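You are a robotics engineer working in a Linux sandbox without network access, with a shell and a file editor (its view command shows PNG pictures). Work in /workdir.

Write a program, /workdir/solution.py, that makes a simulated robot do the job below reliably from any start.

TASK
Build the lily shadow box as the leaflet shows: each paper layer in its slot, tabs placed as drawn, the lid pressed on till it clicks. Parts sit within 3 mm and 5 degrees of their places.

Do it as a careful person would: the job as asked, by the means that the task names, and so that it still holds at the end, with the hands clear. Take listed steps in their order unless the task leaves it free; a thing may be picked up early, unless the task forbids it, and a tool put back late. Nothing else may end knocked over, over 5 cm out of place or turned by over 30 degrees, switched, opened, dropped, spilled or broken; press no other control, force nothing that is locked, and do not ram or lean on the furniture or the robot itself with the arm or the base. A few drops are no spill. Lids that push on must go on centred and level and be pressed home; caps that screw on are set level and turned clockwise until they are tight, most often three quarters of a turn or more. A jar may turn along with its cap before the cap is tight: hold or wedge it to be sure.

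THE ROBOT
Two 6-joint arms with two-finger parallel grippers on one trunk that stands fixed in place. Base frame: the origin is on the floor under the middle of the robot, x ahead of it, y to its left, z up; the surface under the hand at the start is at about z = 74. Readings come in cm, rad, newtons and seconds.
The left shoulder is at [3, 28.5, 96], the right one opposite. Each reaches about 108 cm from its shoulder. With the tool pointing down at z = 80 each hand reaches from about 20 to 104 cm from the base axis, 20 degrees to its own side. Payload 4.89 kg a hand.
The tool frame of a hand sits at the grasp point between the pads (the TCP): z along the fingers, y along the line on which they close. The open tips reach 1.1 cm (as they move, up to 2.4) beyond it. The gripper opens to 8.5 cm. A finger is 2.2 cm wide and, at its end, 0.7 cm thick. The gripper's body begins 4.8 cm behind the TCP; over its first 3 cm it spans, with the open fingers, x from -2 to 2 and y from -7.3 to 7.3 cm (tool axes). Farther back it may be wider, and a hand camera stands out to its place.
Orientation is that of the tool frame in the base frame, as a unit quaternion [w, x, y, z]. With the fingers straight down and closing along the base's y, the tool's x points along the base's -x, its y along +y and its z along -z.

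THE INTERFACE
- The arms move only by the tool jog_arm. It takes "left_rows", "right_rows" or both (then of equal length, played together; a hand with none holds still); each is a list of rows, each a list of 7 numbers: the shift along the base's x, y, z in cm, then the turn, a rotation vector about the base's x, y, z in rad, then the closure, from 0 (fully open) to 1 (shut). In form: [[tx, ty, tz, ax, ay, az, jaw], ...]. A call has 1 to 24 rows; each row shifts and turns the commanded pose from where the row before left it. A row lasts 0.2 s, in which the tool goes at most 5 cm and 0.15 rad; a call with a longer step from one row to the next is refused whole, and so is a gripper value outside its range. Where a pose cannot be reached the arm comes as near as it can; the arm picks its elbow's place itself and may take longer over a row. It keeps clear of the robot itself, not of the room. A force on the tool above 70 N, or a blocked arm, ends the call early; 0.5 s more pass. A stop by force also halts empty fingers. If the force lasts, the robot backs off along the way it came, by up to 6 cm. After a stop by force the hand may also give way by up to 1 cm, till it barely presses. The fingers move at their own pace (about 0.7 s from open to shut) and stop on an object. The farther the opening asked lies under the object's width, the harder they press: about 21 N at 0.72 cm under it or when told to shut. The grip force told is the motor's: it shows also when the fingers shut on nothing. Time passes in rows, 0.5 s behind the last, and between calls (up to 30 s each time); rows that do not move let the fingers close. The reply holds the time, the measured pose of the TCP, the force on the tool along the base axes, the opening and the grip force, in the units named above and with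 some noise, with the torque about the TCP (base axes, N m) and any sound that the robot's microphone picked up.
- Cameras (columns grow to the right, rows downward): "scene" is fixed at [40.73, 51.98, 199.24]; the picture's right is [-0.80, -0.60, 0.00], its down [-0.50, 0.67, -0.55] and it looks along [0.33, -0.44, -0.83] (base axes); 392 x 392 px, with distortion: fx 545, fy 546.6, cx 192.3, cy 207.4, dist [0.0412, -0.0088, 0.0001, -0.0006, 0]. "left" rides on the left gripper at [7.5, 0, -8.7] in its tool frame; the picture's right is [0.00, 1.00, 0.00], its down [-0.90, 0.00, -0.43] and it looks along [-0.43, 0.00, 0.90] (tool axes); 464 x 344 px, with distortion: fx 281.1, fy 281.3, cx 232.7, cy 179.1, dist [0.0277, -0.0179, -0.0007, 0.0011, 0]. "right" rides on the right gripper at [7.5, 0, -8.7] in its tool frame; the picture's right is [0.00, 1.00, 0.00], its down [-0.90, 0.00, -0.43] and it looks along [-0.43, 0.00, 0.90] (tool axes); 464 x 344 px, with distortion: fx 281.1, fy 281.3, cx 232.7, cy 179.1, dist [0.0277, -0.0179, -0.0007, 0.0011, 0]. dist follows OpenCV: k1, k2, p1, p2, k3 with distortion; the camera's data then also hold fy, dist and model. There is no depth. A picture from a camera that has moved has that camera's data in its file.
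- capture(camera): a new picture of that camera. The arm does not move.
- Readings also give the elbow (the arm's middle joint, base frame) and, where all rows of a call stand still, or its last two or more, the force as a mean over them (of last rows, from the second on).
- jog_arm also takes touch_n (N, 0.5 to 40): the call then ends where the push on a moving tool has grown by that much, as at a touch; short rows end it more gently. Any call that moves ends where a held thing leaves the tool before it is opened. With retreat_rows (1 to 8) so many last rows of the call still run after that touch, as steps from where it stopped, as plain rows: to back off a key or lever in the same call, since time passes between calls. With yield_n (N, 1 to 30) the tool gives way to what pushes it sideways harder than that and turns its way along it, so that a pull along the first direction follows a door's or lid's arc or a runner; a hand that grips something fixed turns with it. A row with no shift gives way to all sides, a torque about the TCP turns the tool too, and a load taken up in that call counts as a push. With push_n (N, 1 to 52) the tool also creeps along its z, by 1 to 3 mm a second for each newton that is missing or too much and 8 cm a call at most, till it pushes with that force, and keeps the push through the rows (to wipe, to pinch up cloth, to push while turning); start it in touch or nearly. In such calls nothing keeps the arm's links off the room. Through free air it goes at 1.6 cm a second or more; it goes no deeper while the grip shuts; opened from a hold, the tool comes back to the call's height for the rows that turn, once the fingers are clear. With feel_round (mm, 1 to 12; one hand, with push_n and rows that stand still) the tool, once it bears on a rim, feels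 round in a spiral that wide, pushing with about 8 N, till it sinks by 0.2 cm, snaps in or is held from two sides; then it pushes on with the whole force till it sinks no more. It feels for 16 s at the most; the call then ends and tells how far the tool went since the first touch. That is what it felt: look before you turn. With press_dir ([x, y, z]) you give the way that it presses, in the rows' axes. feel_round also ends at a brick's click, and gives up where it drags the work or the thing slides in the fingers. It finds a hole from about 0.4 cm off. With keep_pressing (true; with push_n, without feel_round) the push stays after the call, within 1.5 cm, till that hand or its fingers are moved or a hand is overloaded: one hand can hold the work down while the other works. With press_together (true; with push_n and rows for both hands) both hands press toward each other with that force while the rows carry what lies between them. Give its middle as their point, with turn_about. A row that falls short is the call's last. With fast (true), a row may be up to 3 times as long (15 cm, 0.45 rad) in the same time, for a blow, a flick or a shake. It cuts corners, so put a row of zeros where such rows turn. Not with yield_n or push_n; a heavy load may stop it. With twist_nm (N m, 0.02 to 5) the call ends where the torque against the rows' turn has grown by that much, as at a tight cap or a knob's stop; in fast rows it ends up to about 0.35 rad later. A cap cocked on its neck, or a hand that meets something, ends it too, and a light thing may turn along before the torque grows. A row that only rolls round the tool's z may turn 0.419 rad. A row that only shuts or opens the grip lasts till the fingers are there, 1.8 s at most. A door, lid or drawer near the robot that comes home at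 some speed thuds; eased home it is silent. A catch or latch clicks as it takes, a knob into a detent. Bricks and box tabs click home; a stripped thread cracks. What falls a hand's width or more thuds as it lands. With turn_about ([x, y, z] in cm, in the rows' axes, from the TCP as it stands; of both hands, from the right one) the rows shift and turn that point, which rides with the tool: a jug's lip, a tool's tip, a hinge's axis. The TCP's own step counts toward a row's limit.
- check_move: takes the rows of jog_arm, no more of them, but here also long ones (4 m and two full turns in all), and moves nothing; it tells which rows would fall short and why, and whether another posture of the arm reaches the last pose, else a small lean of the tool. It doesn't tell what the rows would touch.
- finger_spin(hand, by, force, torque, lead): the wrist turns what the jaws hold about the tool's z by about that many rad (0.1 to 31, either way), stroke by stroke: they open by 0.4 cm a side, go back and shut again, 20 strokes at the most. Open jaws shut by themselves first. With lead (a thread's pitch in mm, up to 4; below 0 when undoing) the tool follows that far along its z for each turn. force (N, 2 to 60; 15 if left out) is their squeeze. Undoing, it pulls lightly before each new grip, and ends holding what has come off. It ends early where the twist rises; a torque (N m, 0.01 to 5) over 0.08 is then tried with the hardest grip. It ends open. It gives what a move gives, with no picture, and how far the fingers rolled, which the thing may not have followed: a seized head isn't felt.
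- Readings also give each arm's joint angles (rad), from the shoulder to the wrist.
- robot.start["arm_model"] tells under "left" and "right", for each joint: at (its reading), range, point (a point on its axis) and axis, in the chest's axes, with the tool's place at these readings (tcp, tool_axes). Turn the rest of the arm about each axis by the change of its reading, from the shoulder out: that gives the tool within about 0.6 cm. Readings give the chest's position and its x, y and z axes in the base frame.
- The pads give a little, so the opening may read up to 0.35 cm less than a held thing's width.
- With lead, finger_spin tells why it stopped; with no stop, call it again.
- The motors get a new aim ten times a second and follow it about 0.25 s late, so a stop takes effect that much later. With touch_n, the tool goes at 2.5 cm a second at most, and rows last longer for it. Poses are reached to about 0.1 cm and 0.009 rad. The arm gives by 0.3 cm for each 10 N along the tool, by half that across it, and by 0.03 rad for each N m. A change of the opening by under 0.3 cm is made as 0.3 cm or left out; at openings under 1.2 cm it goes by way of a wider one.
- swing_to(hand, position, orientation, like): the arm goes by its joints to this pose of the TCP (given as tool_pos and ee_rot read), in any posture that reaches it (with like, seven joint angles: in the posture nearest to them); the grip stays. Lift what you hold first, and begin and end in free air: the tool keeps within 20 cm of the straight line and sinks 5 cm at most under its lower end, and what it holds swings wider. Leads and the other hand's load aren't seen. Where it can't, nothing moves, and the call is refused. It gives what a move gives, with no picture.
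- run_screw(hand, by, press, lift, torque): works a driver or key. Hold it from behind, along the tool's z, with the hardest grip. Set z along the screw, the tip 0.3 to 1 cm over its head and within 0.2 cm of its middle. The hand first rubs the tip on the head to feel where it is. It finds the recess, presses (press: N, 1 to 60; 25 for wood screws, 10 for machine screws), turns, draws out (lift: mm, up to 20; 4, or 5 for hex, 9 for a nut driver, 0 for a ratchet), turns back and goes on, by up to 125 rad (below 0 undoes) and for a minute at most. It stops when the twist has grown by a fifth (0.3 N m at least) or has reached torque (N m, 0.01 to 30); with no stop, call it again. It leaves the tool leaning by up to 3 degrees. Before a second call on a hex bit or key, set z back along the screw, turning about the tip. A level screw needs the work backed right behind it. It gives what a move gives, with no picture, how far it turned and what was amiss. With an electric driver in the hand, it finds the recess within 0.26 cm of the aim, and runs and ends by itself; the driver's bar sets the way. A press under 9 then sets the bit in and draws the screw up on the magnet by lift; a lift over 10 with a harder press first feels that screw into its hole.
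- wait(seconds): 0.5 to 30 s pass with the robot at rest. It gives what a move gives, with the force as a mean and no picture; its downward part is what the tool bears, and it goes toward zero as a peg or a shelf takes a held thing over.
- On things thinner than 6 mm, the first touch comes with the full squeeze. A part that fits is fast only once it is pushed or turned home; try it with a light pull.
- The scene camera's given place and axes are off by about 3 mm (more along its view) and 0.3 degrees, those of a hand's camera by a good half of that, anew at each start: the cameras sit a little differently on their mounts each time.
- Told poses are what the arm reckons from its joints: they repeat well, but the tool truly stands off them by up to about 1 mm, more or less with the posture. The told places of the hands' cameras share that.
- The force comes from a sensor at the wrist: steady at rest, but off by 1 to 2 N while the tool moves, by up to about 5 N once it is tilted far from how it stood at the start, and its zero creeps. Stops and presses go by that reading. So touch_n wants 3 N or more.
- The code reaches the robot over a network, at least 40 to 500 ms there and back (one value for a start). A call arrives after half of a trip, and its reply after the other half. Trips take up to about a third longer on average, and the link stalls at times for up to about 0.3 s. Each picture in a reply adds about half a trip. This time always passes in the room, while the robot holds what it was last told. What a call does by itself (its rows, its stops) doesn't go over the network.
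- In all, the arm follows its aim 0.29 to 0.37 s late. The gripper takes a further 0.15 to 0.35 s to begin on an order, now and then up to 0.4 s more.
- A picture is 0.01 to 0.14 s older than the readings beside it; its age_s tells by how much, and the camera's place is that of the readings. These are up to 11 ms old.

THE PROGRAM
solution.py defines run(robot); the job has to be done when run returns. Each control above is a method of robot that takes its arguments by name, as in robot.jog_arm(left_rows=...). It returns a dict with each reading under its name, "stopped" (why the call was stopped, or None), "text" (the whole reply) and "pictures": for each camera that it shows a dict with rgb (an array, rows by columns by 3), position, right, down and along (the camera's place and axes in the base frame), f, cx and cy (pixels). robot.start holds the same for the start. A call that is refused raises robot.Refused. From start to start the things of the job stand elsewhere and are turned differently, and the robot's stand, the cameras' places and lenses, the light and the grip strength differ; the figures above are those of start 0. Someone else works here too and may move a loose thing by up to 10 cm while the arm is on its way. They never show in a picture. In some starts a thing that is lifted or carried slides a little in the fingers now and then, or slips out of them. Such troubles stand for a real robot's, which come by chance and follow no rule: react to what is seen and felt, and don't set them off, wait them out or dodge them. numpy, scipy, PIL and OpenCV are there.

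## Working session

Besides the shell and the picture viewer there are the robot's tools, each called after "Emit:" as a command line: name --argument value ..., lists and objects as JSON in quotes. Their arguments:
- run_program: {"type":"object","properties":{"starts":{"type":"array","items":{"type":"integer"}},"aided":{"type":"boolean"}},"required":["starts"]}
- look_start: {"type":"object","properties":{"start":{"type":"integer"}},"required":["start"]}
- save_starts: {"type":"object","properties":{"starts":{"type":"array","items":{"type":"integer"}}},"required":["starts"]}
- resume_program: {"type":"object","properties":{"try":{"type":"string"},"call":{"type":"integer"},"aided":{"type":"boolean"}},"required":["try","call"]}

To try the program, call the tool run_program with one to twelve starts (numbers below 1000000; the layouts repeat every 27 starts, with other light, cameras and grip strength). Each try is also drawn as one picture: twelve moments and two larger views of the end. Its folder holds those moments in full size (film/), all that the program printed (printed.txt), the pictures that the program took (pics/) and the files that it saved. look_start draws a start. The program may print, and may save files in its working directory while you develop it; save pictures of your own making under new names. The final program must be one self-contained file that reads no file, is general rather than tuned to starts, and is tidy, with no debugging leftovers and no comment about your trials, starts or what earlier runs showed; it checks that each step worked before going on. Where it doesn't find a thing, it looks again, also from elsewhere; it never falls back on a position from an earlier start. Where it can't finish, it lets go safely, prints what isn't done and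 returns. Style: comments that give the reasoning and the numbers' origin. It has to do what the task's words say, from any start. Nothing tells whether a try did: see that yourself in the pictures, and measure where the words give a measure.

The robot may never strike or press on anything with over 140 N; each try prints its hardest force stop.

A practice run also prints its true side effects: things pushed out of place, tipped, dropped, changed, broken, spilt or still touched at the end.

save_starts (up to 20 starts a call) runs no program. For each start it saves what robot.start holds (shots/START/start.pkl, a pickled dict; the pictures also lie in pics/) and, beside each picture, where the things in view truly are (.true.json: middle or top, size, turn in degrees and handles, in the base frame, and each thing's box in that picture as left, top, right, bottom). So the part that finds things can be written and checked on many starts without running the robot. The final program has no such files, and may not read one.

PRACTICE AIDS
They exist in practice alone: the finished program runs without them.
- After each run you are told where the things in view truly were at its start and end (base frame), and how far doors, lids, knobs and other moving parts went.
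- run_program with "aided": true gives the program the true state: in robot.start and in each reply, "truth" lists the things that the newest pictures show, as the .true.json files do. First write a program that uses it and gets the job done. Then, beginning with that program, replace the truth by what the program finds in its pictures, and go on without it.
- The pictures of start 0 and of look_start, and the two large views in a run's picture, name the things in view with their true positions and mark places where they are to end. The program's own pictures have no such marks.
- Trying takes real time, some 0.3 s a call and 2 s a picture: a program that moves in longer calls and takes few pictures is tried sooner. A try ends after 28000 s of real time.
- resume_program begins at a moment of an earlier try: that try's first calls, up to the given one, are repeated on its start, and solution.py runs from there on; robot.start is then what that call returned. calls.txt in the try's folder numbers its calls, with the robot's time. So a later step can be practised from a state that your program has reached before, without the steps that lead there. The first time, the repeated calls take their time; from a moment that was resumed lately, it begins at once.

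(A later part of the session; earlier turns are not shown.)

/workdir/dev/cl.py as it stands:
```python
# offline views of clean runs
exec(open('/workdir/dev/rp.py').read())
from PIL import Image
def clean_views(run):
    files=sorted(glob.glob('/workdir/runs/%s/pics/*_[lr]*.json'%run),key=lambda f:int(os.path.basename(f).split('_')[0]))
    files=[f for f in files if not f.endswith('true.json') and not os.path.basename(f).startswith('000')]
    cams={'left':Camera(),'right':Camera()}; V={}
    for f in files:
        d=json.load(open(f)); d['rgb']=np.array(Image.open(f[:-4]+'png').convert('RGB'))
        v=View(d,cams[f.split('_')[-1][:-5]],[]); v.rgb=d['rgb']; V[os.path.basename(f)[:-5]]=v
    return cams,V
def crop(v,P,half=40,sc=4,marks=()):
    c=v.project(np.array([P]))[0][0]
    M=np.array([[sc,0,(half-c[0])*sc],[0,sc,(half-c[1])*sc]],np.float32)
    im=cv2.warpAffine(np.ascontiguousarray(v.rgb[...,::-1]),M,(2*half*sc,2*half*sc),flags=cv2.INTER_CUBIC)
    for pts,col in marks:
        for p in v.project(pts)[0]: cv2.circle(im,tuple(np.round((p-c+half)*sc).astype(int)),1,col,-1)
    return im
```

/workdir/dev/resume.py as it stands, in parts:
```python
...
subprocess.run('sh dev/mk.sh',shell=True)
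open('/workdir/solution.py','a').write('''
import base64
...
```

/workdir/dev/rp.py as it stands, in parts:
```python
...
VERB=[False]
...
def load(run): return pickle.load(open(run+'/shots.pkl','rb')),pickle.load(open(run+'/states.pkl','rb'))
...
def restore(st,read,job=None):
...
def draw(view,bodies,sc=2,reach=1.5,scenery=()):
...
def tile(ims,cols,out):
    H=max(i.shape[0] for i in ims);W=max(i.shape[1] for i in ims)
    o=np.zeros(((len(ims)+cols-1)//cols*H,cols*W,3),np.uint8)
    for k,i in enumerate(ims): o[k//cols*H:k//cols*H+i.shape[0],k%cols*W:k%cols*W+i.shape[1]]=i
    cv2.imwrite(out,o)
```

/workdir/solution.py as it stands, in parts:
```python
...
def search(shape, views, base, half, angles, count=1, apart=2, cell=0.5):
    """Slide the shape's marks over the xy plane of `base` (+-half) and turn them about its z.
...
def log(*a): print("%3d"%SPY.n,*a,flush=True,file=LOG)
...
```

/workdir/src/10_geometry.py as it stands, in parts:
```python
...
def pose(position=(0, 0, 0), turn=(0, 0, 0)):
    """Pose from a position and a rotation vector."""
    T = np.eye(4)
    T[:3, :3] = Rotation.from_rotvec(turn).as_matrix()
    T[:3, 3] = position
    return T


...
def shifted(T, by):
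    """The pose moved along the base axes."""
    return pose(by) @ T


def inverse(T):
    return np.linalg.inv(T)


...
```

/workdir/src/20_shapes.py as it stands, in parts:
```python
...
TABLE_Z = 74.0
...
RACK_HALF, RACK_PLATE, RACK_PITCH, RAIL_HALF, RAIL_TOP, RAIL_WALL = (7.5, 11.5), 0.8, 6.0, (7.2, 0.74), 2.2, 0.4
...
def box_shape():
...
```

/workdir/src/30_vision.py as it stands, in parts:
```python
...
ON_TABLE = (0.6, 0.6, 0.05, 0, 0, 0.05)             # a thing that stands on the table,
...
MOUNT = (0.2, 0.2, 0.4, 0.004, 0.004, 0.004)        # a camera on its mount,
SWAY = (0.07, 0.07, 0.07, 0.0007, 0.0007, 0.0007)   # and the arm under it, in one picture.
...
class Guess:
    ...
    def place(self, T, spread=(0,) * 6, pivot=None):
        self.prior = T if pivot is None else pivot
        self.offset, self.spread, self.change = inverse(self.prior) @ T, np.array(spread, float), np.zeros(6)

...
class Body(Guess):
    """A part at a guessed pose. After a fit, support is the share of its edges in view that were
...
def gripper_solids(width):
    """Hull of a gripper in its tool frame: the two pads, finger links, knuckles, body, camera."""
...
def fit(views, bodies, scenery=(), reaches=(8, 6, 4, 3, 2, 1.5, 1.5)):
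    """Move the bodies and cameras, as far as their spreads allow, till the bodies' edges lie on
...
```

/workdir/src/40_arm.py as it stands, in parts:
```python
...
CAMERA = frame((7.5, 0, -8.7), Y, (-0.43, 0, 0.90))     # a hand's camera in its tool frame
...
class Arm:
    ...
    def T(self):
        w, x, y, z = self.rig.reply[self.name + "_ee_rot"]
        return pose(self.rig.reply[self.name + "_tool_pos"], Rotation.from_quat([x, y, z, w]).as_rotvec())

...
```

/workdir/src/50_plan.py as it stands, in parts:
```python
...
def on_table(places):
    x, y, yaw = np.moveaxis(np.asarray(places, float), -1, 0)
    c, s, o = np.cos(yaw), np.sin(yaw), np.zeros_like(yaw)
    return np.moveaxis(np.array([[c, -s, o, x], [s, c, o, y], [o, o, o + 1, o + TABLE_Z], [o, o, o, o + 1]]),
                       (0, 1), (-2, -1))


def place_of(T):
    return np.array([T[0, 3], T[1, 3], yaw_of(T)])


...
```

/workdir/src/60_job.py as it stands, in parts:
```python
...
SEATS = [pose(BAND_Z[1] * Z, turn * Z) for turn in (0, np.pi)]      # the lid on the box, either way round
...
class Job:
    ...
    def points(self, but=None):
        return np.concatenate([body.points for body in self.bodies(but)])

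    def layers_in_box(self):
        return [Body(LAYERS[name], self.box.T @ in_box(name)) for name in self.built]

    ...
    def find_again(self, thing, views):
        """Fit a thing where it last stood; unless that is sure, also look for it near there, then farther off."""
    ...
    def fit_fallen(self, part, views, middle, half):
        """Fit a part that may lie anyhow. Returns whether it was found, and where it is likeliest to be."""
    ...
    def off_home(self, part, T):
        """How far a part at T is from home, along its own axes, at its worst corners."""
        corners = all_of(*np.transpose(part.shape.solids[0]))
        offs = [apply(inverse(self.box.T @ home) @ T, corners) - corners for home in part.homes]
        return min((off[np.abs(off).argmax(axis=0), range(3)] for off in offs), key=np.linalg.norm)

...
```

View /workdir/view/a.png

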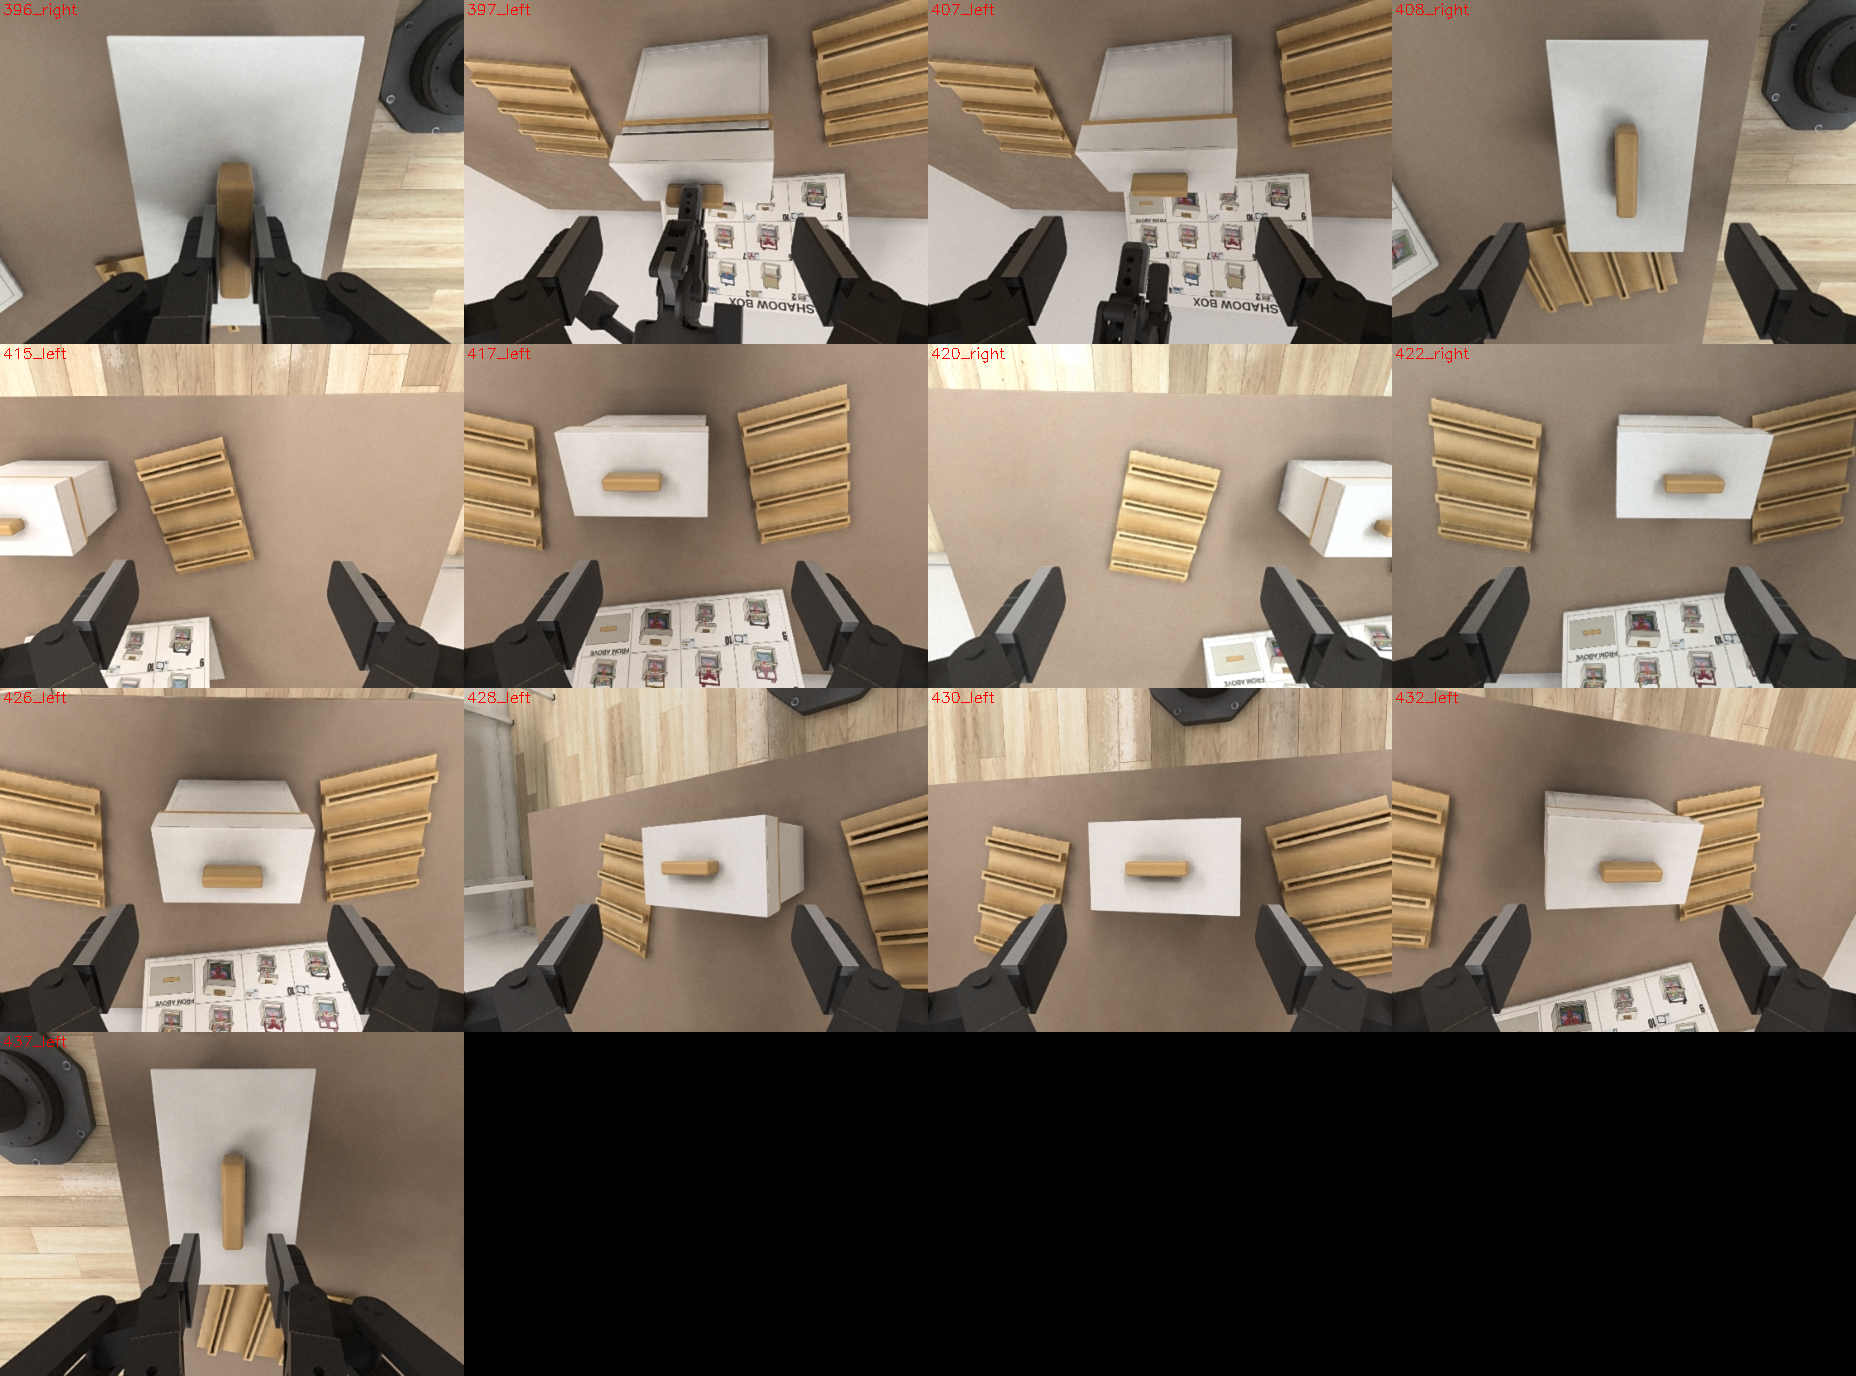

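```bash
cd /workdir; ls runs/034_start153/pics | grep png | head -30| tr '\n' ' '; cat > dev/t72.py <<'E'
exec(open('/workdir/dev/cl.py').read())
VERB[0]=True
cams,V=clean_views('034_start153')
N=list(V); print(N[:22])
cal=[V[n] for n in N[int(sys.argv[1]):int(sys.argv[1])+6]]
box=Body(box_shape(),pose((72.2,0,74),np.radians(90)*Z),ON_TABLE)
for c in cams.values(): c.mount.place(np.eye(4),MOUNT)
fit(cal,[box]); print(box.support,place_of(box.T),[c.mount.change for c in cams.values()])
for c in cams.values(): c.mount.place(c.mount.T)
for v in V.values(): v.sway.place(np.eye(4),SWAY)
def blockers(v): return [(v.told@inverse(CAMERA),gripper_solids(8.5)[:-1]+[[-.2],[.2]])]
for v in V.values(): v.blockers=blockers(v)
st=pickle.load(open('runs/035_start153/states.pkl','rb')); st=st[max(st)] if isinstance(st,dict) else st[-1]
sh=pickle.load(open('runs/035_start153/shots.pkl','rb'))
if isinstance(st,tuple): st=st[-1]
job=restore(st,sh[-1]['read']); job.closed=False; job.box=box; job.lid.place(box.T@SEATS[0])
B0=box.T
vs=[V['407_left'],V['408_right']]
print(job.find_again(box,vs)); 
job.lid.place(box.T@SEATS[0],(0.4, 0.4, 0.4, 0.005, 0.005, 0.01)); fit(vs,[job.lid],reaches=(6,4,3,2,1.5,1.5)); print(job.lid.support,job.off_home(job.lid,job.lid.T))
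tile([draw(v,[box,job.lid],2,1.5,job.layers_in_box()) for v in vs],2,'view/a.png')
for nn in (['415_left','417_left','420_right','422_right'],):
    vs=[V[n] for n in nn]; job.lid.place(shifted(job.lid.T, (TABLE_Z + RACK_PLATE - job.lid.points[:, 2].min()) * Z))
    print(job.find_again(box,vs))
    print(job.fit_fallen(job.lid,vs,B0[:2,3],(26,26)),job.off_home(job.lid,job.lid.T))
    vs+=[V[n] for n in ('426_left','428_left','430_left','432_left')]
    print(job.fit_fallen(job.lid,vs,B0[:2,3],(26,26)),job.off_home(job.lid,job.lid.T))
E
python dev/t72.py 8 2>&1 | grep -v cand
```

```text
000_left.png 000_right.png 000_scene.png 004_left.png 006_left.png 010_right.png 012_right.png 022_right.png 038_right.png 047_left.png 059_left.png 065_left.png 069_left.png 072_left.png 080_right.png 084_right.png 086_right.png 091_right.png 102_right.png 103_left.png 107_right.png 108_left.png 112_right.png 113_left.png 122_left.png 123_right.png 130_left.png 141_left.png 142_right.png 145_left.png ['004_left', '006_left', '010_right', '012_right', '022_right', '038_right', '047_left', '059_left', '065_left', '069_left', '072_left', '080_right', '084_right', '086_right', '091_right', '102_right', '103_left', '107_right', '108_left', '112_right', '113_left', '122_left']
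0.9849051797559543 [72.12  0.08  1.57] [array([-0.01,  0.23, -0.53,  0.  ,  0.  , -0.  ]), array([-0.06, -0.06, -0.05, -0.  ,  0.  ,  0.  ])]
  find  [72.15  0.08  1.57] moved 0.04 sup 1.00 seen 269 
True
0.9849404266721818 [-0.01  0.07  0.08]
  find  [71.99  0.03  1.57] moved 0.20 sup 0.32 seen 755 
  find  [73.99  0.01  1.57] moved 1.83 sup 0.25 seen 565 
  find  [71.43  0.01  1.57] moved 0.74 sup 0.41 seen 903 
  find  [73.89 -4.25  1.57] moved 4.66 sup 0.19 seen 468 
  find  [73.99  0.01  1.57] moved 1.83 sup 0.25 seen 566 
  find  [99.05 14.35  0.18] moved 30.44 sup 0.23 seen 204 
  find  [99.82  6.28  3.01] moved 28.35 sup 0.25 seen 223 
False
  fallen lid 2.05 sup 0.99 [72.13  0.04 88.93] [72.13  0.04 88.93]
(np.True_, array([72.13,  0.04, 88.93])) [-0.05  0.04  0.03]
  fallen lid 2.34 sup 0.98 [72.11  0.05 88.94] [72.11  0.05 88.94]
(np.True_, array([72.11,  0.05, 88.94])) [ 0.04 -0.04  0.07]
```

```bash
cd /workdir; sed -i '/^vs=\[V\[.407/,$d' dev/t72.py; cat >> dev/t72.py <<'E'
VERB[0]=False
rng=np.random.default_rng(0)
vs=[V['407_left'],V['408_right']]
for k in range(14):
    for v in vs: v.sway.place(np.eye(4),SWAY)
    p0=place_of(B0)+rng.normal(0,1,3)*(.1,.1,.004)
    box.place(on_table(p0),ON_TABLE); job.lid.place(box.T@SEATS[0])
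    ok=job.find_again(box,vs); s=box.support
    job.lid.place(box.T@SEATS[0],(0.4, 0.4, 0.4, 0.005, 0.005, 0.01)); fit(vs,[job.lid],reaches=(6,4,3,2,1.5,1.5)); print(p0,ok,'%.2f'%s,place_of(box.T),'%.2f'%job.lid.support,job.off_home(job.lid,job.lid.T))
E
python dev/t72.py 8 2>&1 | tail -14; grep -h -B3 "home? lid" runs/0[23]*/log.txt | grep -E "find|home" | cut -c1-110 | tail -70
```

```text
[72.13  0.07  1.57] True 1.00 [72.16  0.08  1.57] 0.98 [-0.01  0.07  0.08]
[72.13  0.03  1.57] True 1.00 [72.16  0.08  1.57] 0.98 [-0.01  0.07  0.08]
[72.25  0.17  1.56] True 0.20 [72.15 -0.13  1.56] 0.98 [0.21 0.08 0.08]
[71.99  0.02  1.57] True 1.00 [72.15  0.08  1.57] 0.98 [-0.01  0.07  0.08]
[71.88  0.06  1.56] True 1.00 [72.15  0.08  1.57] 0.98 [-0.01  0.07  0.08]
[72.04  0.02  1.56] True 1.00 [72.15  0.08  1.57] 0.98 [-0.01  0.07  0.08]
[72.16  0.18  1.57] True 1.00 [72.16  0.08  1.57] 0.98 [-0.01  0.07  0.08]
[72.25  0.01  1.57] True 0.25 [72.14  0.08  1.57] 0.98 [-0.01  0.06  0.08]
[72.21  0.09  1.56] True 0.79 [72.16  0.08  1.57] 0.98 [-0.01  0.07  0.08]
[72.02  0.03  1.57] True 1.00 [72.15  0.08  1.57] 0.98 [-0.01  0.07  0.08]
[72.01  0.06  1.56] True 1.00 [72.15  0.08  1.57] 0.98 [-0.01  0.07  0.08]
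[72.17  0.1   1.57] True 1.00 [72.16  0.08  1.57] 0.98 [-0.01  0.07  0.08]
[72.05  0.07  1.57] True 1.00 [72.15  0.08  1.57] 0.98 [-0.01  0.07  0.08]
[72.26 -0.05  1.57] True 0.28 [72.16  0.08  1.57] 0.98 [-0.01  0.08  0.08]
943   find shadow box [73.22  1.94  1.57] moved 0.10 sup 0.76 seen 271 err [ 0.12 -0.06 -0.14]
943   home? lid 0.99 963 [-0.06 -0.09  0.07]
558   find shadow box [72.42  2.11 -1.57] moved 0.03 sup 1.00 seen 271 err [0.02 0.01 0.29]
558   home? lid 1.00 965 [-0.05  0.14  0.1 ]
554   find shadow box [71.45 -2.16  1.57] moved 0.04 sup 1.00 seen 267 err [ 0.15 -0.06  0.01]
554   home? lid 0.99 963 [ 0.05 -0.11  0.1 ]
617   find shadow box [73.6   2.    1.55] moved 0.05 sup 0.78 seen 273 err [ 0.1  -0.   -0.35]
617   home? lid 0.99 969 [0.05 0.07 0.09]
822   find shadow box [72.4   0.18 -1.59] moved 0.14 sup 0.76 seen 254 err [ 0.1  -0.12 -1.18]
822   home? lid 0.98 962 [0.23 0.36 0.18]
641   find shadow box [73.52  0.24 -1.57] moved 0.03 sup 1.00 seen 271 err [0.22 0.14 0.31]
641   home? lid 0.99 975 [-0.06  0.11  0.12]
1351   find shadow box [72.25 -0.13  1.55] moved 0.13 sup 0.77 seen 262 err [ 0.05 -0.03 -1.14]
1351   home? lid 0.99 968 [0.19 0.3  0.16]
637   find shadow box [73.37  1.83  1.56] moved 0.11 sup 0.61 seen 214 err [ 0.07 -0.07  0.18]
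637   find shadow box [89.14  8.96  2.09] moved 17.20 sup 0.12 seen 83 err [15.84  7.06 30.55]
637   find shadow box [73.42  4.44  1.55] moved 2.58 sup 0.46 seen 220 err [0.12 2.54 0.08]
637   home? lid 0.99 968 [ 0.05 -0.12  0.11]
573   find shadow box [72.27  3.97  1.57] moved 0.07 sup 0.68 seen 271 err [ 0.07 -0.03  0.08]
573   find shadow box [72.24  3.97  1.57] moved 0.09 sup 0.94 seen 270 err [ 0.04 -0.03  0.07]
573   home? lid 0.98 948 [-0.03  0.12  0.1 ]
589   find shadow box [72.53  3.93  1.57] moved 0.03 sup 1.00 seen 270 err [ 0.13  0.03 -0.26]
589   home? lid 0.99 968 [ 0.02 -0.17  0.1 ]
755   find shadow box [79.29 -0.02 -1.47] moved 0.05 sup 1.00 seen 269 err [ 0.09  0.08 -0.03]
755   home? lid 0.99 964 [ 0.02 -0.18  0.1 ]
690   find shadow box [76.28 -4.1   1.67] moved 0.16 sup 0.63 seen 245 err [-0.12 -0.1  -0.3 ]
690   find shadow box [76.5  -6.22  1.67] moved 2.19 sup 0.41 seen 150 err [ 0.1  -2.22 -0.28]
690   find shadow box [ 61.32 -10.41   1.39] moved 16.40 sup 0.11 seen 149 err [-15.08  -6.41 -16.33]
690   home? lid 0.95 924 [0.13 0.1  0.09]
850   find shadow box [80.08 -0.14  1.67] moved 0.04 sup 1.00 seen 245 err [ 0.08 -0.04 -0.52]
850   home? lid 0.97 939 [ 0.03 -0.14  0.07]
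756   find shadow box [80.6   1.98  1.67] moved 0.05 sup 0.86 seen 269 err [ 0.1  -0.02 -0.48]
756   home? lid 0.98 961 [ 0.04 -0.09  0.09]
1113   find shadow box [79.34  4.04  1.69] moved 0.24 sup 0.68 seen 245 err [-0.06 -0.16  0.65]
1113   find shadow box [79.45  2.09  1.67] moved 2.10 sup 0.46 seen 171 err [ 0.05 -2.11 -0.51]
1113   find shadow box [93.18 21.88  0.3 ] moved 22.37 sup 0.30 seen 163 err [ 13.78  17.68 -78.6 ]
1113   home? lid 0.97 946 [0.07 0.02 0.08]
749   find shadow box [ 58.52 -12.36  -1.57] moved 8.91 sup 0.26 seen 323 err [-8.78 -0.26 -0.04]
749   find shadow box [57.41 -9.51 -3.07] moved 10.35 sup 0.24 seen 253 err [ -9.89   2.59 -86.05]
749   find shadow box [ 67.35 -12.06  -1.57] moved 0.12 sup 0.69 seen 271 err [ 0.05  0.04 -0.08]
749   home? lid 0.96 938 [ 0.06 -0.08  0.09]
638   find shadow box [73.47  0.18 -1.57] moved 0.06 sup 1.00 seen 273 err [0.17 0.08 0.17]
638   home? lid 0.99 974 [ 0.08 -0.07  0.11]
608   find shadow box [72.94  0.   -1.57] moved 0.04 sup 1.00 seen 269 err [0.14 0.   0.07]
608   home? lid 0.99 961 [ 0.08 -0.11  0.09]
629   find shadow box [72.32  3.87  1.57] moved 0.01 sup 1.00 seen 270 err [ 0.12 -0.03 -0.22]
629   home? lid 1.00 976 [ 0.03 -0.18  0.09]
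594   find shadow box [72.9  -0.28 -1.57] moved 0.05 sup 0.85 seen 275 err [ 0.1  -0.08  0.05]
594   home? lid 0.98 959 [ 0.06 -0.16  0.11]
447   find shadow box [73.23  2.1   1.57] moved 0.12 sup 0.67 seen 281 err [-0.07 -0.   -0.08]
447   find shadow box [73.2   2.1   1.57] moved 0.15 sup 0.84 seen 275 err [-0.1  -0.   -0.08]
447   home? lid 0.96 927 [ 0.01 -0.06  0.08]
525   find shadow box [73.34  1.82  1.56] moved 0.05 sup 1.00 seen 268 err [ 0.04 -0.08  0.59]
525   home? lid 0.98 955 [-0.02  0.21  0.08]
405   find shadow box [72.2   0.    1.56] moved 0.09 sup 0.65 seen 269 err [ 0.1  -0.1  -0.43]
405   find shadow box [72.17  0.01  1.56] moved 0.11 sup 0.94 seen 269 err [ 0.07 -0.09 -0.41]
405   home? lid 0.98 949 [-0.01  0.07  0.07]
500   find shadow box [72.78  0.32  1.57] moved 0.07 sup 1.00 seen 273 err [ 0.18  0.02 -0.2 ]
500   home? lid 0.99 958 [-0.03  0.1   0.09]
```

View /workdir/runs/034_start155/film.png

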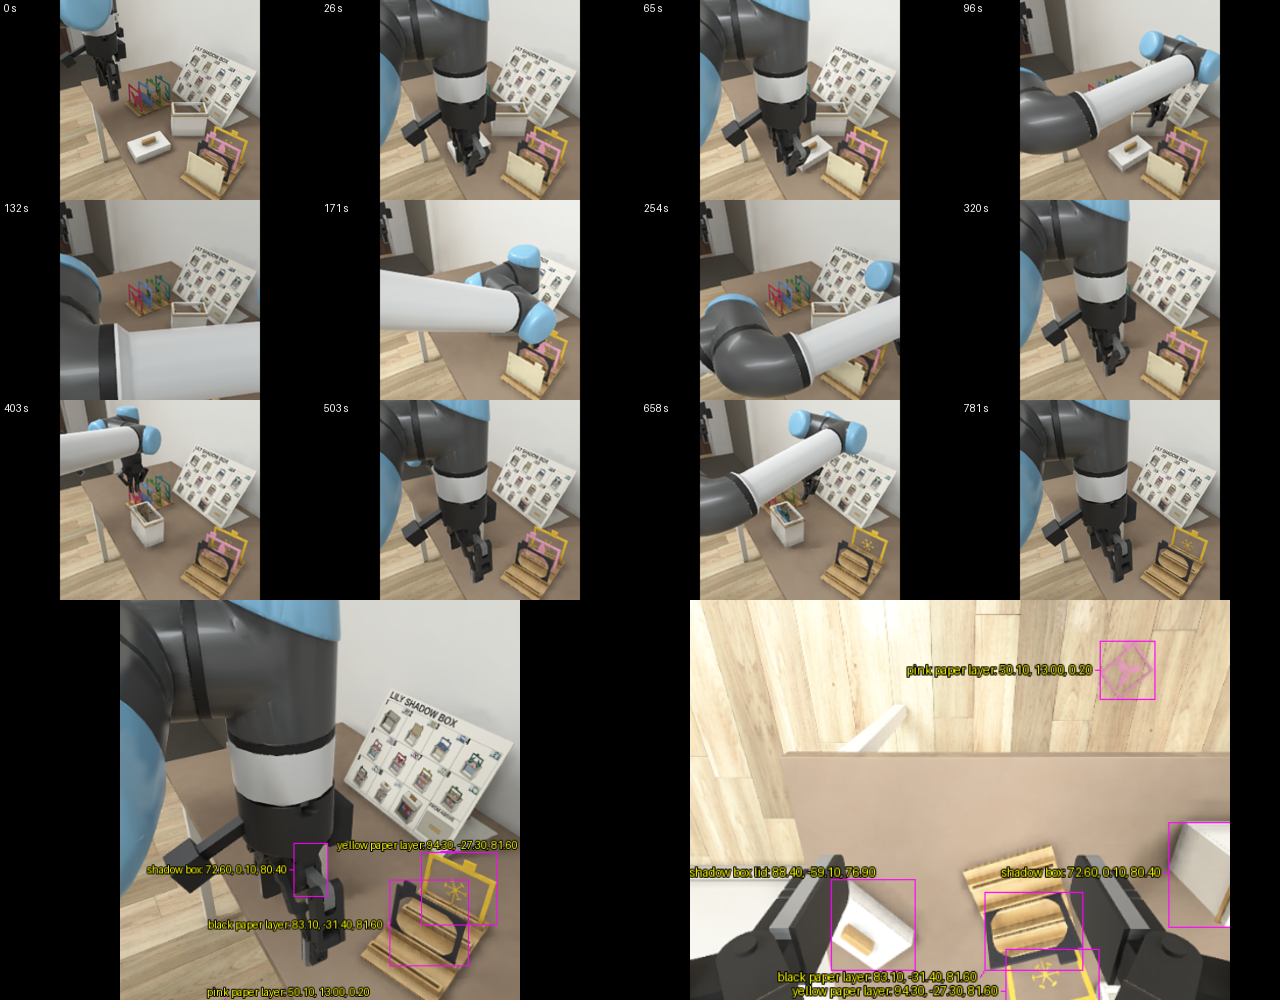

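```bash
cd /workdir; sed -n 215,335p runs/034_start155/calls.txt | sed 's/jog_arm/j/; s/capture/c/' | tr '\n' ';'; echo; ls runs/034_start155/pics | grep png | tail -60| tr '\n' ' '; grep -n -A12 "took pink" runs/035_start155/log.txt | cut -c1-200
```

```text
215 507.1 s j;216 509.0 s j;217 509.2 s c;218 511.1 s j;219 512.6 s j;220 513.9 s j;221 519.6 s j;222 523.1 s j;223 523.3 s c;224 526.8 s j;225 528.4 s j;226 529.7 s j;227 531.4 s j;228 533.7 s j;229 539.6 s j;230 543.3 s j;231 547.2 s j;232 547.4 s c;233 547.8 s c;234 549.4 s j;235 551.3 s j;236 551.5 s c;237 551.9 s c;238 553.5 s j;239 554.8 s j;240 556.0 s j;241 557.3 s j;242 558.6 s j;243 561.7 s j;244 561.9 s c;245 562.3 s c;246 564.5 s j;247 570.3 s j;248 572.2 s j;249 573.5 s j;250 575.8 s j;251 577.9 s j;252 579.2 s j;253 579.4 s c;254 579.8 s c;255 585.8 s j;256 587.6 s j;257 589.5 s j;258 590.8 s j;259 595.3 s j;260 595.5 s c;261 599.0 s j;262 600.7 s j;263 602.0 s j;264 603.6 s j;265 605.9 s j;266 611.7 s j;267 613.5 s wait;268 615.0 s j;269 616.2 s j;270 617.7 s j;271 619.0 s j;272 620.3 s j;273 624.0 s j;274 626.3 s j;275 626.5 s c;276 629.1 s j;277 629.4 s c;278 632.8 s j;279 634.5 s j;280 635.8 s j;281 638.0 s j;282 638.3 s c;283 640.9 s j;284 641.1 s c;285 644.6 s j;286 650.9 s j;287 651.1 s c;288 655.4 s j;289 655.6 s c;290 658.2 s j;291 658.4 s c;292 661.9 s j;293 662.1 s c;294 669.8 s j;295 672.5 s j;296 672.7 s c;297 675.2 s j;298 675.4 s c;299 679.2 s j;300 681.9 s j;301 682.1 s c;302 684.6 s j;303 684.8 s c;304 688.6 s j;305 698.6 s j;306 698.9 s c;307 703.1 s j;308 703.3 s c;309 705.9 s j;310 706.2 s c;311 709.6 s j;312 709.8 s c;313 721.2 s j;314 723.1 s j;315 723.3 s c;316 726.1 s j;317 726.4 s c;318 729.6 s j;319 731.5 s j;320 731.7 s c;321 734.7 s j;322 734.9 s c;323 738.1 s j;324 751.6 s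 j;325 751.8 s c;326 756.0 s j;327 756.2 s c;328 758.9 s j;329 759.1 s c;330 762.5 s j;331 762.8 s c;332 773.4 s wait;333 774.6 s j;334 776.3 s j;335 781.0 s j;
151_left.png 154_left.png 156_left.png 163_right.png 167_right.png 169_right.png 174_right.png 185_right.png 186_left.png 189_right.png 190_left.png 192_right.png 193_left.png 202_left.png 203_right.png 209_left.png 219_left.png 220_right.png 224_left.png 225_right.png 227_left.png 228_right.png 236_left.png 237_right.png 245_left.png 255_left.png 261_left.png 271_left.png 272_right.png 275_left.png 276_right.png 284_left.png 285_right.png 293_left.png 294_right.png 301_right.png 317_left.png 319_left.png 324_right.png 326_right.png 329_right.png 331_right.png 334_right.png 336_right.png 339_left.png 341_left.png 344_right.png 346_right.png 350_right.png 352_right.png 354_right.png 356_right.png 359_left.png 361_left.png 364_right.png 366_right.png 370_right.png 372_right.png 374_right.png 376_right.png 59:194 took pink 0 0.4
60-201   sight pink 0 0.94 ['0.96'] [-0.13 -0.   -0.17 -0.   -0.01 -0.  ] ERR [-0.04  0.03  0.06] tilt 0/0
61-205   sight pink 0 0.96 ['0.99'] [ 0.02 -0.   -0.   -0.   -0.   -0.  ] ERR [-0.02  0.03  0.04] tilt 0/0
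62-205     off [-0.09 12.36 -0.09]
63-206     off [ 0.1  12.42  0.12]
64-207     off [-0.11 12.47 -0.08]
65-208     off [ 0.06 12.39  0.11]
66-209     off [ 0.04 12.45 -0.02]
67-210     entered [-0.04 10.28 -0.05] [-0.1  0.8  0.3]
68-212   sight pink 0 0.93 ['1.00'] [ 0.   -0.    0.02  0.    0.   -0.  ] ERR [ 0.01 -0.04  0.03] tilt 0/0
69-214     down [0.06 0.04 0.08] [-0.5  0.3  5.3]
70-221   find shadow box [72.73  0.15  1.57] moved 0.04 sup 0.99 seen 1655 err [ 0.13 -0.05 -0.15]
71-221   home? pink 0.37 ERR [-0.02 -0.05 -0.02] tilt 0/0
```

```bash
cd /workdir; cat > dev/t73.py <<'E'
import glob,re,os
n=0
for d in sorted(glob.glob('/workdir/runs/*')):
    if not os.path.exists(d+'/log.txt'): continue
    s=open(d+'/solution.py').read()
    if 'SEED=' in s or 'RESUME' in s: continue
    L=open(d+'/log.txt').read().split('\n'); took=sum(' took ' in l for l in L); n+=took
    for i,l in enumerate(L):
        if re.match(r'\d+ LOST',l):
            prev=[x for x in L[max(0,i-8):i] if re.search('took|lift |sight|entered|hand over|set down',x)]
            tr=[x for x in L[max(0,i-4):i+25] if 'TRUTH' in x]
            print(os.path.basename(d),l[:50],'|',(prev[-1][:28] if prev else ''),'|',re.sub(r'.*-> ','',tr[0]) if tr else '')
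print(n)
E
python dev/t73.py | tail -90
```

```text
017_start19 515 LOST lid [68.68 50.02 94.61] | 512   lift [0.07 0.01 2.56]  | 
017_start2 257 LOST green layer [85.98 36.64 91.53] | 255 took green 0 0.41 | 
017_start25 217 LOST lid [ 69.42 -13.94  82.83] | 215   lift [-0.01  0.03  2.5 | 
035_start152 134 LOST blue [ 73.79  23.01 105.36] | 130 took blue 0 0.4 | [72.0, 26.5, 79.7] -89.0 44
035_start152 376 LOST green [ 79.37  25.15 105.28] | 372 took green 0 0.4 | [87.7, 28.8, 76.3] -70.0 106
035_start155 280 LOST yellow [ 83.83 -17.43 105.34] | 276 took yellow 0.6 0.4 | [82.8, -10.2, 74.2] -155.0 90
035_start155 400 LOST black [ 78.33 -27.02  91.74] | 398 took black 0 0.4 | 
149
```

```bash
cd /workdir; cat dev/t62.py; ls runs/*/shots.pkl | sed 's/runs.//; s/.shots.pkl//' | tr '\n' ' '; df -h . | tail -1; grep -h "home? [^l]" runs/*/log.txt | awk '{print $3,$4}' | sort -k1,1 -k2,2n | awk '{a[$1]=a[$1]" "$2} END{for(k in a) print k, substr(a[k],1,130)}'; cat dev/hook.py
```

```text
exec(open('/workdir/dev/t34.py').read())
def log(*x):
    l=' '.join(map(str,x))
    if 'in slot' in l: print(l[:130])
for run in sys.argv[1:]:
    for name,st,nx,shots,t in cases('runs/'+run,1):
        if name=='lid' or t['tilt']>3 or abs(t['centre'][2]-81.8)>0.5 or np.linalg.norm(st['box'][:2,3]-t['centre'][:2])>5: continue
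        st=dict(st); st['layer']=st['layer'] and (name,st['layer'][1])
        job=restore(st,shots[0]['read']); part=job.layer
        V=[view(job,s) for s in shots]
        for thing in (job.box,*job.racks): job.find_again(thing,V[:4])
        print(run,st['call'],name,t['centre'],t['yaw'])
        for n in (4,8):
            t0=time.time(); ok=job.find_in_slot(part,V[:n]); print(n,ok,part.middle,'%.0f'%np.degrees(yaw_of(part.T)),job.lies_home(part),'%.1fs'%(time.time()-t0))
004_start0 005_start0 006_start0 007_start0 008_start6 009_start6 010_start27 010_start28 010_start29 010_start30 010_start31 010_start32 010_start33 010_start34 010_start35 010_start36 010_start37 010_start38 011_start5 012_start5 013_start0 013_start1 013_start11 013_start17 013_start19 013_start2 013_start23 013_start25 013_start3 013_start4 013_start7 013_start9 014_start7 015_start19 016_start7 017_start11 017_start19 017_start2 017_start25 017_start3 017_start7 018_start0 018_start1 018_start10 018_start4 018_start5 018_start6 018_start8 018_start9 019_start0 019_start10 019_start12 019_start13 019_start14 019_start15 019_start4 019_start9 020_start12 020_start13 020_start14 020_start16 020_start17 020_start19 020_start20 020_start25 021_start12 021_start19 021_start20 021_start21 021_start22 021_start24 021_start25 021_start26 022_start1 022_start11 022_start18 022_start2 022_start3 022_start6 022_start7 022_start8 023_start6 024_start6 025_start6 026_start1 026_start11 026_start18 026_start2 026_start23 026_start4 026_start6 026_start9 027_start0 027_start13 027_start16 027_start20 027_start23 027_start25 027_start5 027_start6 028_start25 030_start1 030_start15 030_start18 030_start21 030_start24 030_start3 031_start3 032_start3 033_start0 033_start17 033_start19 033_start2 033_start22 033_start26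 033_start3 033_start4 035_start152 035_start153 035_start155 /dev/vda        252G   11G   72G  13% /
red  layer layer layer layer layer layer layer layer layer layer layer 0.74 0.83 0.84 0.86 0.86 0.86 0.86 0.87 0.87 0.87 0.87 0.87 0.8
yellow  layer layer layer layer layer 0.24 0.67 0.67 0.70 0.70 0.71 0.71 0.72 0.72 0.73 0.73 0.74 0.74 0.74 0.74 0.76 0.76 0.77 0.77 0.77
cream  layer layer layer layer layer layer 0.15 0.20 0.25 0.28 0.28 0.29 0.29 0.29 0.31 0.31 0.31 0.32 0.32 0.34 0.34 0.34 0.35 0.35 0.3
pink  layer layer layer layer layer layer 0.37 0.49 0.51 0.64 0.68 0.72 0.77 0.78 0.78 0.79 0.79 0.80 0.80 0.80 0.80 0.82 0.82 0.83 0.8
black  layer layer layer layer layer 0.61 0.63 0.68 0.71 0.73 0.73 0.74 0.74 0.75 0.77 0.77 0.78 0.78 0.78 0.79 0.80 0.81 0.82 0.82 0.83
teal  -0.37 layer layer layer layer layer layer 0.79 0.80 0.81 0.81 0.81 0.81 0.82 0.82 0.83 0.83 0.83 0.83 0.83 0.84 0.84 0.84 0.84 0.
green  layer layer layer layer layer layer 0.66 0.68 0.68 0.68 0.68 0.69 0.70 0.70 0.70 0.70 0.71 0.71 0.72 0.72 0.72 0.73 0.74 0.74 0.7
blue  layer layer layer layer layer layer 0.72 0.74 0.77 0.77 0.77 0.78 0.78 0.79 0.79 0.79 0.80 0.80 0.80 0.80 0.80 0.80 0.80 0.81 0.8
# ---- development hooks (not part of the final program) ----
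import pickle,sys,traceback,os
np.set_printoptions(precision=2, suppress=True, linewidth=200)
SPY=None
LOG=open("log.txt","w") if os.getcwd()!="/workdir" else None
def log(*a): print("%3d"%SPY.n,*a,flush=True,file=LOG)
class Spy:
    def __init__(s,r): s.r=r; s.start=r.start; s.Refused=r.Refused; s.shots=[]; s.last=r.start; s.truth=r.start.get('truth'); s.n=0; s.known={}; s.states=[]
    def __getattr__(s,k):
        f=getattr(s.r,k)
        def g(**a):
            r=f(**a); s.n+=1
            if k=='capture':
                s.truth=r.get('truth')
                fr=sys._getframe(2); tag=fr.f_code.co_name+'<'+fr.f_back.f_code.co_name
                s.shots.append(dict(r['pictures'][a['camera']],cam=a['camera'],tag=tag,call=s.n,truth=r.get('truth'),read={k:v for k,v in s.last.items() if k not in('pictures','text','arm_model','truth')}))
                for t in s.truth or []:
                    n=t['name']
                    if 'rack' in n: n='rack '+('left' if t['centre'][1]>-3 else 'right')
                    o=s.known.get(n)
                    if o and (np.linalg.norm(np.subtract(o['centre'],t['centre']))>1 or abs(o['tilt']-t['tilt'])>5) and not(n.endswith('layer') and t['tilt']<4) and t['centre'][2]<89.5: log('      TRUTH',n,o['centre'],'->',t['centre'],t['yaw'],t['tilt'])
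                    s.known[n]=t
            elif k!='check_move':
                s.last=r
                if r['stopped'] and 'as much as was asked' not in r['stopped']: log('   [stopped: %s]'%r['stopped'][:110])
                for l in r['text'].split('\n'):
                    if not l.startswith('stopped') and any(w in l for w in ('out of reach','sound','heard','clear of','click','thud','short')): log('   [%s]'%l[:200])
            return r
        return g
    def save(s): pickle.dump(s.shots,open('shots.pkl','wb')); pickle.dump(s.states,open('states.pkl','wb'))
def trueT(t):
    c=np.array(t['centre']); T=pose(c,np.radians(t['yaw'])*Z)
    if 'layer' in t['name']: return T@pose((0,0,6.8))@UPRIGHT
    return T@pose((0,0,-t['size'][2]/2))
def _nm(self,b): return 'shadow box' if b is self.box else 'shadow box lid' if b is self.lid else 'rack '+b.hand
def _err(self,b):
    t=SPY.known.get(_nm(self,b))
    if not t: return ''
    d=place_of(b.T)-place_of(trueT(t)); d[2]=np.degrees(wrap(2*d[2])/2); return 'err %s'%d
def _off(self,p,T):
    t=SPY.known.get('shadow box lid' if p is self.lid else p.name.split()[0]+' paper layer')
    if not t: return ''
    tilt=np.degrees(np.arccos(np.clip(T[2,2 if p is self.lid else 1],-1,1)))
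    return 'ERR %s tilt %.0f/%.0f'%(apply(T,p.shape.middle)-t['centre'],tilt,t['tilt'])
Job.nm=_nm; Job.err=_err; Job.off=_off
def _state(job):
    return dict(call=SPY.n,shots=len(SPY.shots),box=job.box.T,lid=job.lid.T,table=job.table,built=list(job.built),closed=job.closed,layer=job.layer and (job.layer.name,job.layer.T),
                racks=[(r.T,dict(r.layers),r.pulled.copy()) for r in job.racks],cams={n:(a.camera.mount.T,a.camera.table_tint,a.closure) for n,a in job.arms.items()})
def _keep(name):
    f=getattr(Job,name)
    def g(self,*a,**k):
        SPY.states.append((name,_state(self))); return f(self,*a,**k)
    setattr(Job,name,g)
for _n in ('find_fallen','pick_up','build_in','close_lid'): _keep(_n)
_run=run
def run(robot):
    global SPY
    SPY=Spy(robot)
    try: _run(SPY)
    except Exception: traceback.print_exc(file=sys.stdout)
    finally: SPY.save()
```

```bash
cd /workdir; cat > dev/t74.py <<'E'
exec(open('/workdir/dev/rp.py').read())
# in-box sample sets: views in which box and cream (home) are truly known
data=[]
for run in sorted(glob.glob('runs/02[0-9]_*')+glob.glob('runs/03[035]_*')):
    if not os.path.exists(run+'/states.pkl'): continue
    try: sh,sts=load(run)
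    except Exception as e: continue
    sts=[s[1] for s in sts if s[0]=='build_in' and s[1]['built']==['cream']]
    if not sts: continue
    st=sts[0]; k=st['shots']; ss=sh[k-2:k]
    if not all(s['tag'].startswith(('<listcomp><is_home','is_home')) for s in ss): continue
    data.append((run[5:],st,ss))
print(len(data)); pickle.dump(data,open('view/cream.pkl','wb'))
E
python dev/t74.py; cat > dev/t75.py <<'E'
exec(open('/workdir/dev/cl.py').read())
import matplotlib; matplotlib.use('Agg'); import matplotlib.pyplot as P
E
python -c "import matplotlib" 
```

```text
24Traceback (most recent call last):
  File "<string>", line 1, in <module>
    import matplotlib
ModuleNotFoundError: No module named 'matplotlib'
```

```bash
cd /workdir; python - <<'E'
import pickle
sh=pickle.load(open('runs/035_start152/shots.pkl','rb')); print([(s['call'],s['tag']) for s in sh[18:34]])
st=pickle.load(open('runs/035_start152/states.pkl','rb')); print([(n,s['shots'],s['built']) for n,s in st][:6])
E
ls runs/*/states.pkl | wc -l; cat dev/t34.py
```

```text
[(80, 'calibrate<build'), (82, 'calibrate<build'), (86, 'calibrate<build'), (89, 'calibrate<build'), (91, 'calibrate<build'), (95, 'locate<take_from_rack'), (104, 'sight<sight_over_box'), (105, 'sight<sight_over_box'), (108, 'sight<sight_over_box'), (109, 'sight<sight_over_box'), (111, 'sight<sight_over_box'), (112, 'sight<sight_over_box'), (120, 'is_home<build_in'), (121, 'is_home<build_in'), (127, 'locate<take_from_rack'), (144, 'overview<find_fallen')]
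[('pick_up', 4, []), ('find_fallen', 5, []), ('build_in', 23, []), ('build_in', 32, ['cream']), ('find_fallen', 33, ['cream']), ('pick_up', 41, ['cream'])]
85
# offline finder test on recorded find_fallen calls
exec(open('/workdir/dev/rp.py').read())
if os.environ.get('PATCH'): exec(open(os.environ['PATCH']).read())
def cases(run,most=2):
    S,ST=load(run); seen={}
    for i,(n,st) in enumerate(ST):
        if n!='find_fallen': continue
        k=st['shots']
        if len(S)<k+8: continue
        name=st['layer'][0].split()[0] if st['layer'] else 'lid'
        t=next((truth(s,name) for s in S[k:k+8][::-1] if truth(s,name)),None)
        if not t: continue
        key=(name,*np.round(np.array(t['centre'])/2)); seen[key]=seen.get(key,0)+1
        if seen[key]>most: continue
        nx=ST[i+1][1] if i+1<len(ST) else st
        yield name,st,nx,S[k:k+8],t
def evaluate(run):
    out=[]
    for name,st,nx,shots,t in cases(run,1):
        st=dict(st); st['layer']=st['layer'] and (name,st['layer'][1])
        job=restore(st,shots[0]['read']); part=job.layer if name!='lid' else job.lid
        V=[view(job,s) for s in shots]
        for thing in (job.box,*job.racks): job.find_again(thing,V[:4])
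        T0=part.T; row='%s %3d %-6s tilt %3d'%(run[5:],st['call'],name,t['tilt'])
        for n in (4,8):
            part.place(shifted(T0,(TABLE_Z+0.8-apply(T0,part.shape.points)[:,2].min())*Z)); t0=time.time(); LAST.clear()
            ok=job.fit_fallen(part,V[:n],part.middle[:2],(26,26))[0]
            e=np.linalg.norm(part.middle-t['centre']); tilt=np.degrees(np.arccos(np.clip(part.T[2,2 if name=='lid' else 1],-1,1)))
            good=ok and e<0.55 and abs(tilt-t['tilt'])<5
            row+=' | %-5s e %.1f tilt %3d %s %.1fs'%('ok' if good else 'WRONG' if ok else 'miss',e,tilt,LAST.get('f',''),time.time()-t0)
        print(row,flush=True)
LAST={}
def log(*a):
    if VERB[0]: print(*a)
    if a[0]=='  fallen': LAST['f']=a[2]
if sys.argv[0].endswith('t34.py'):
    for run in sys.argv[1:]: evaluate(run)
```

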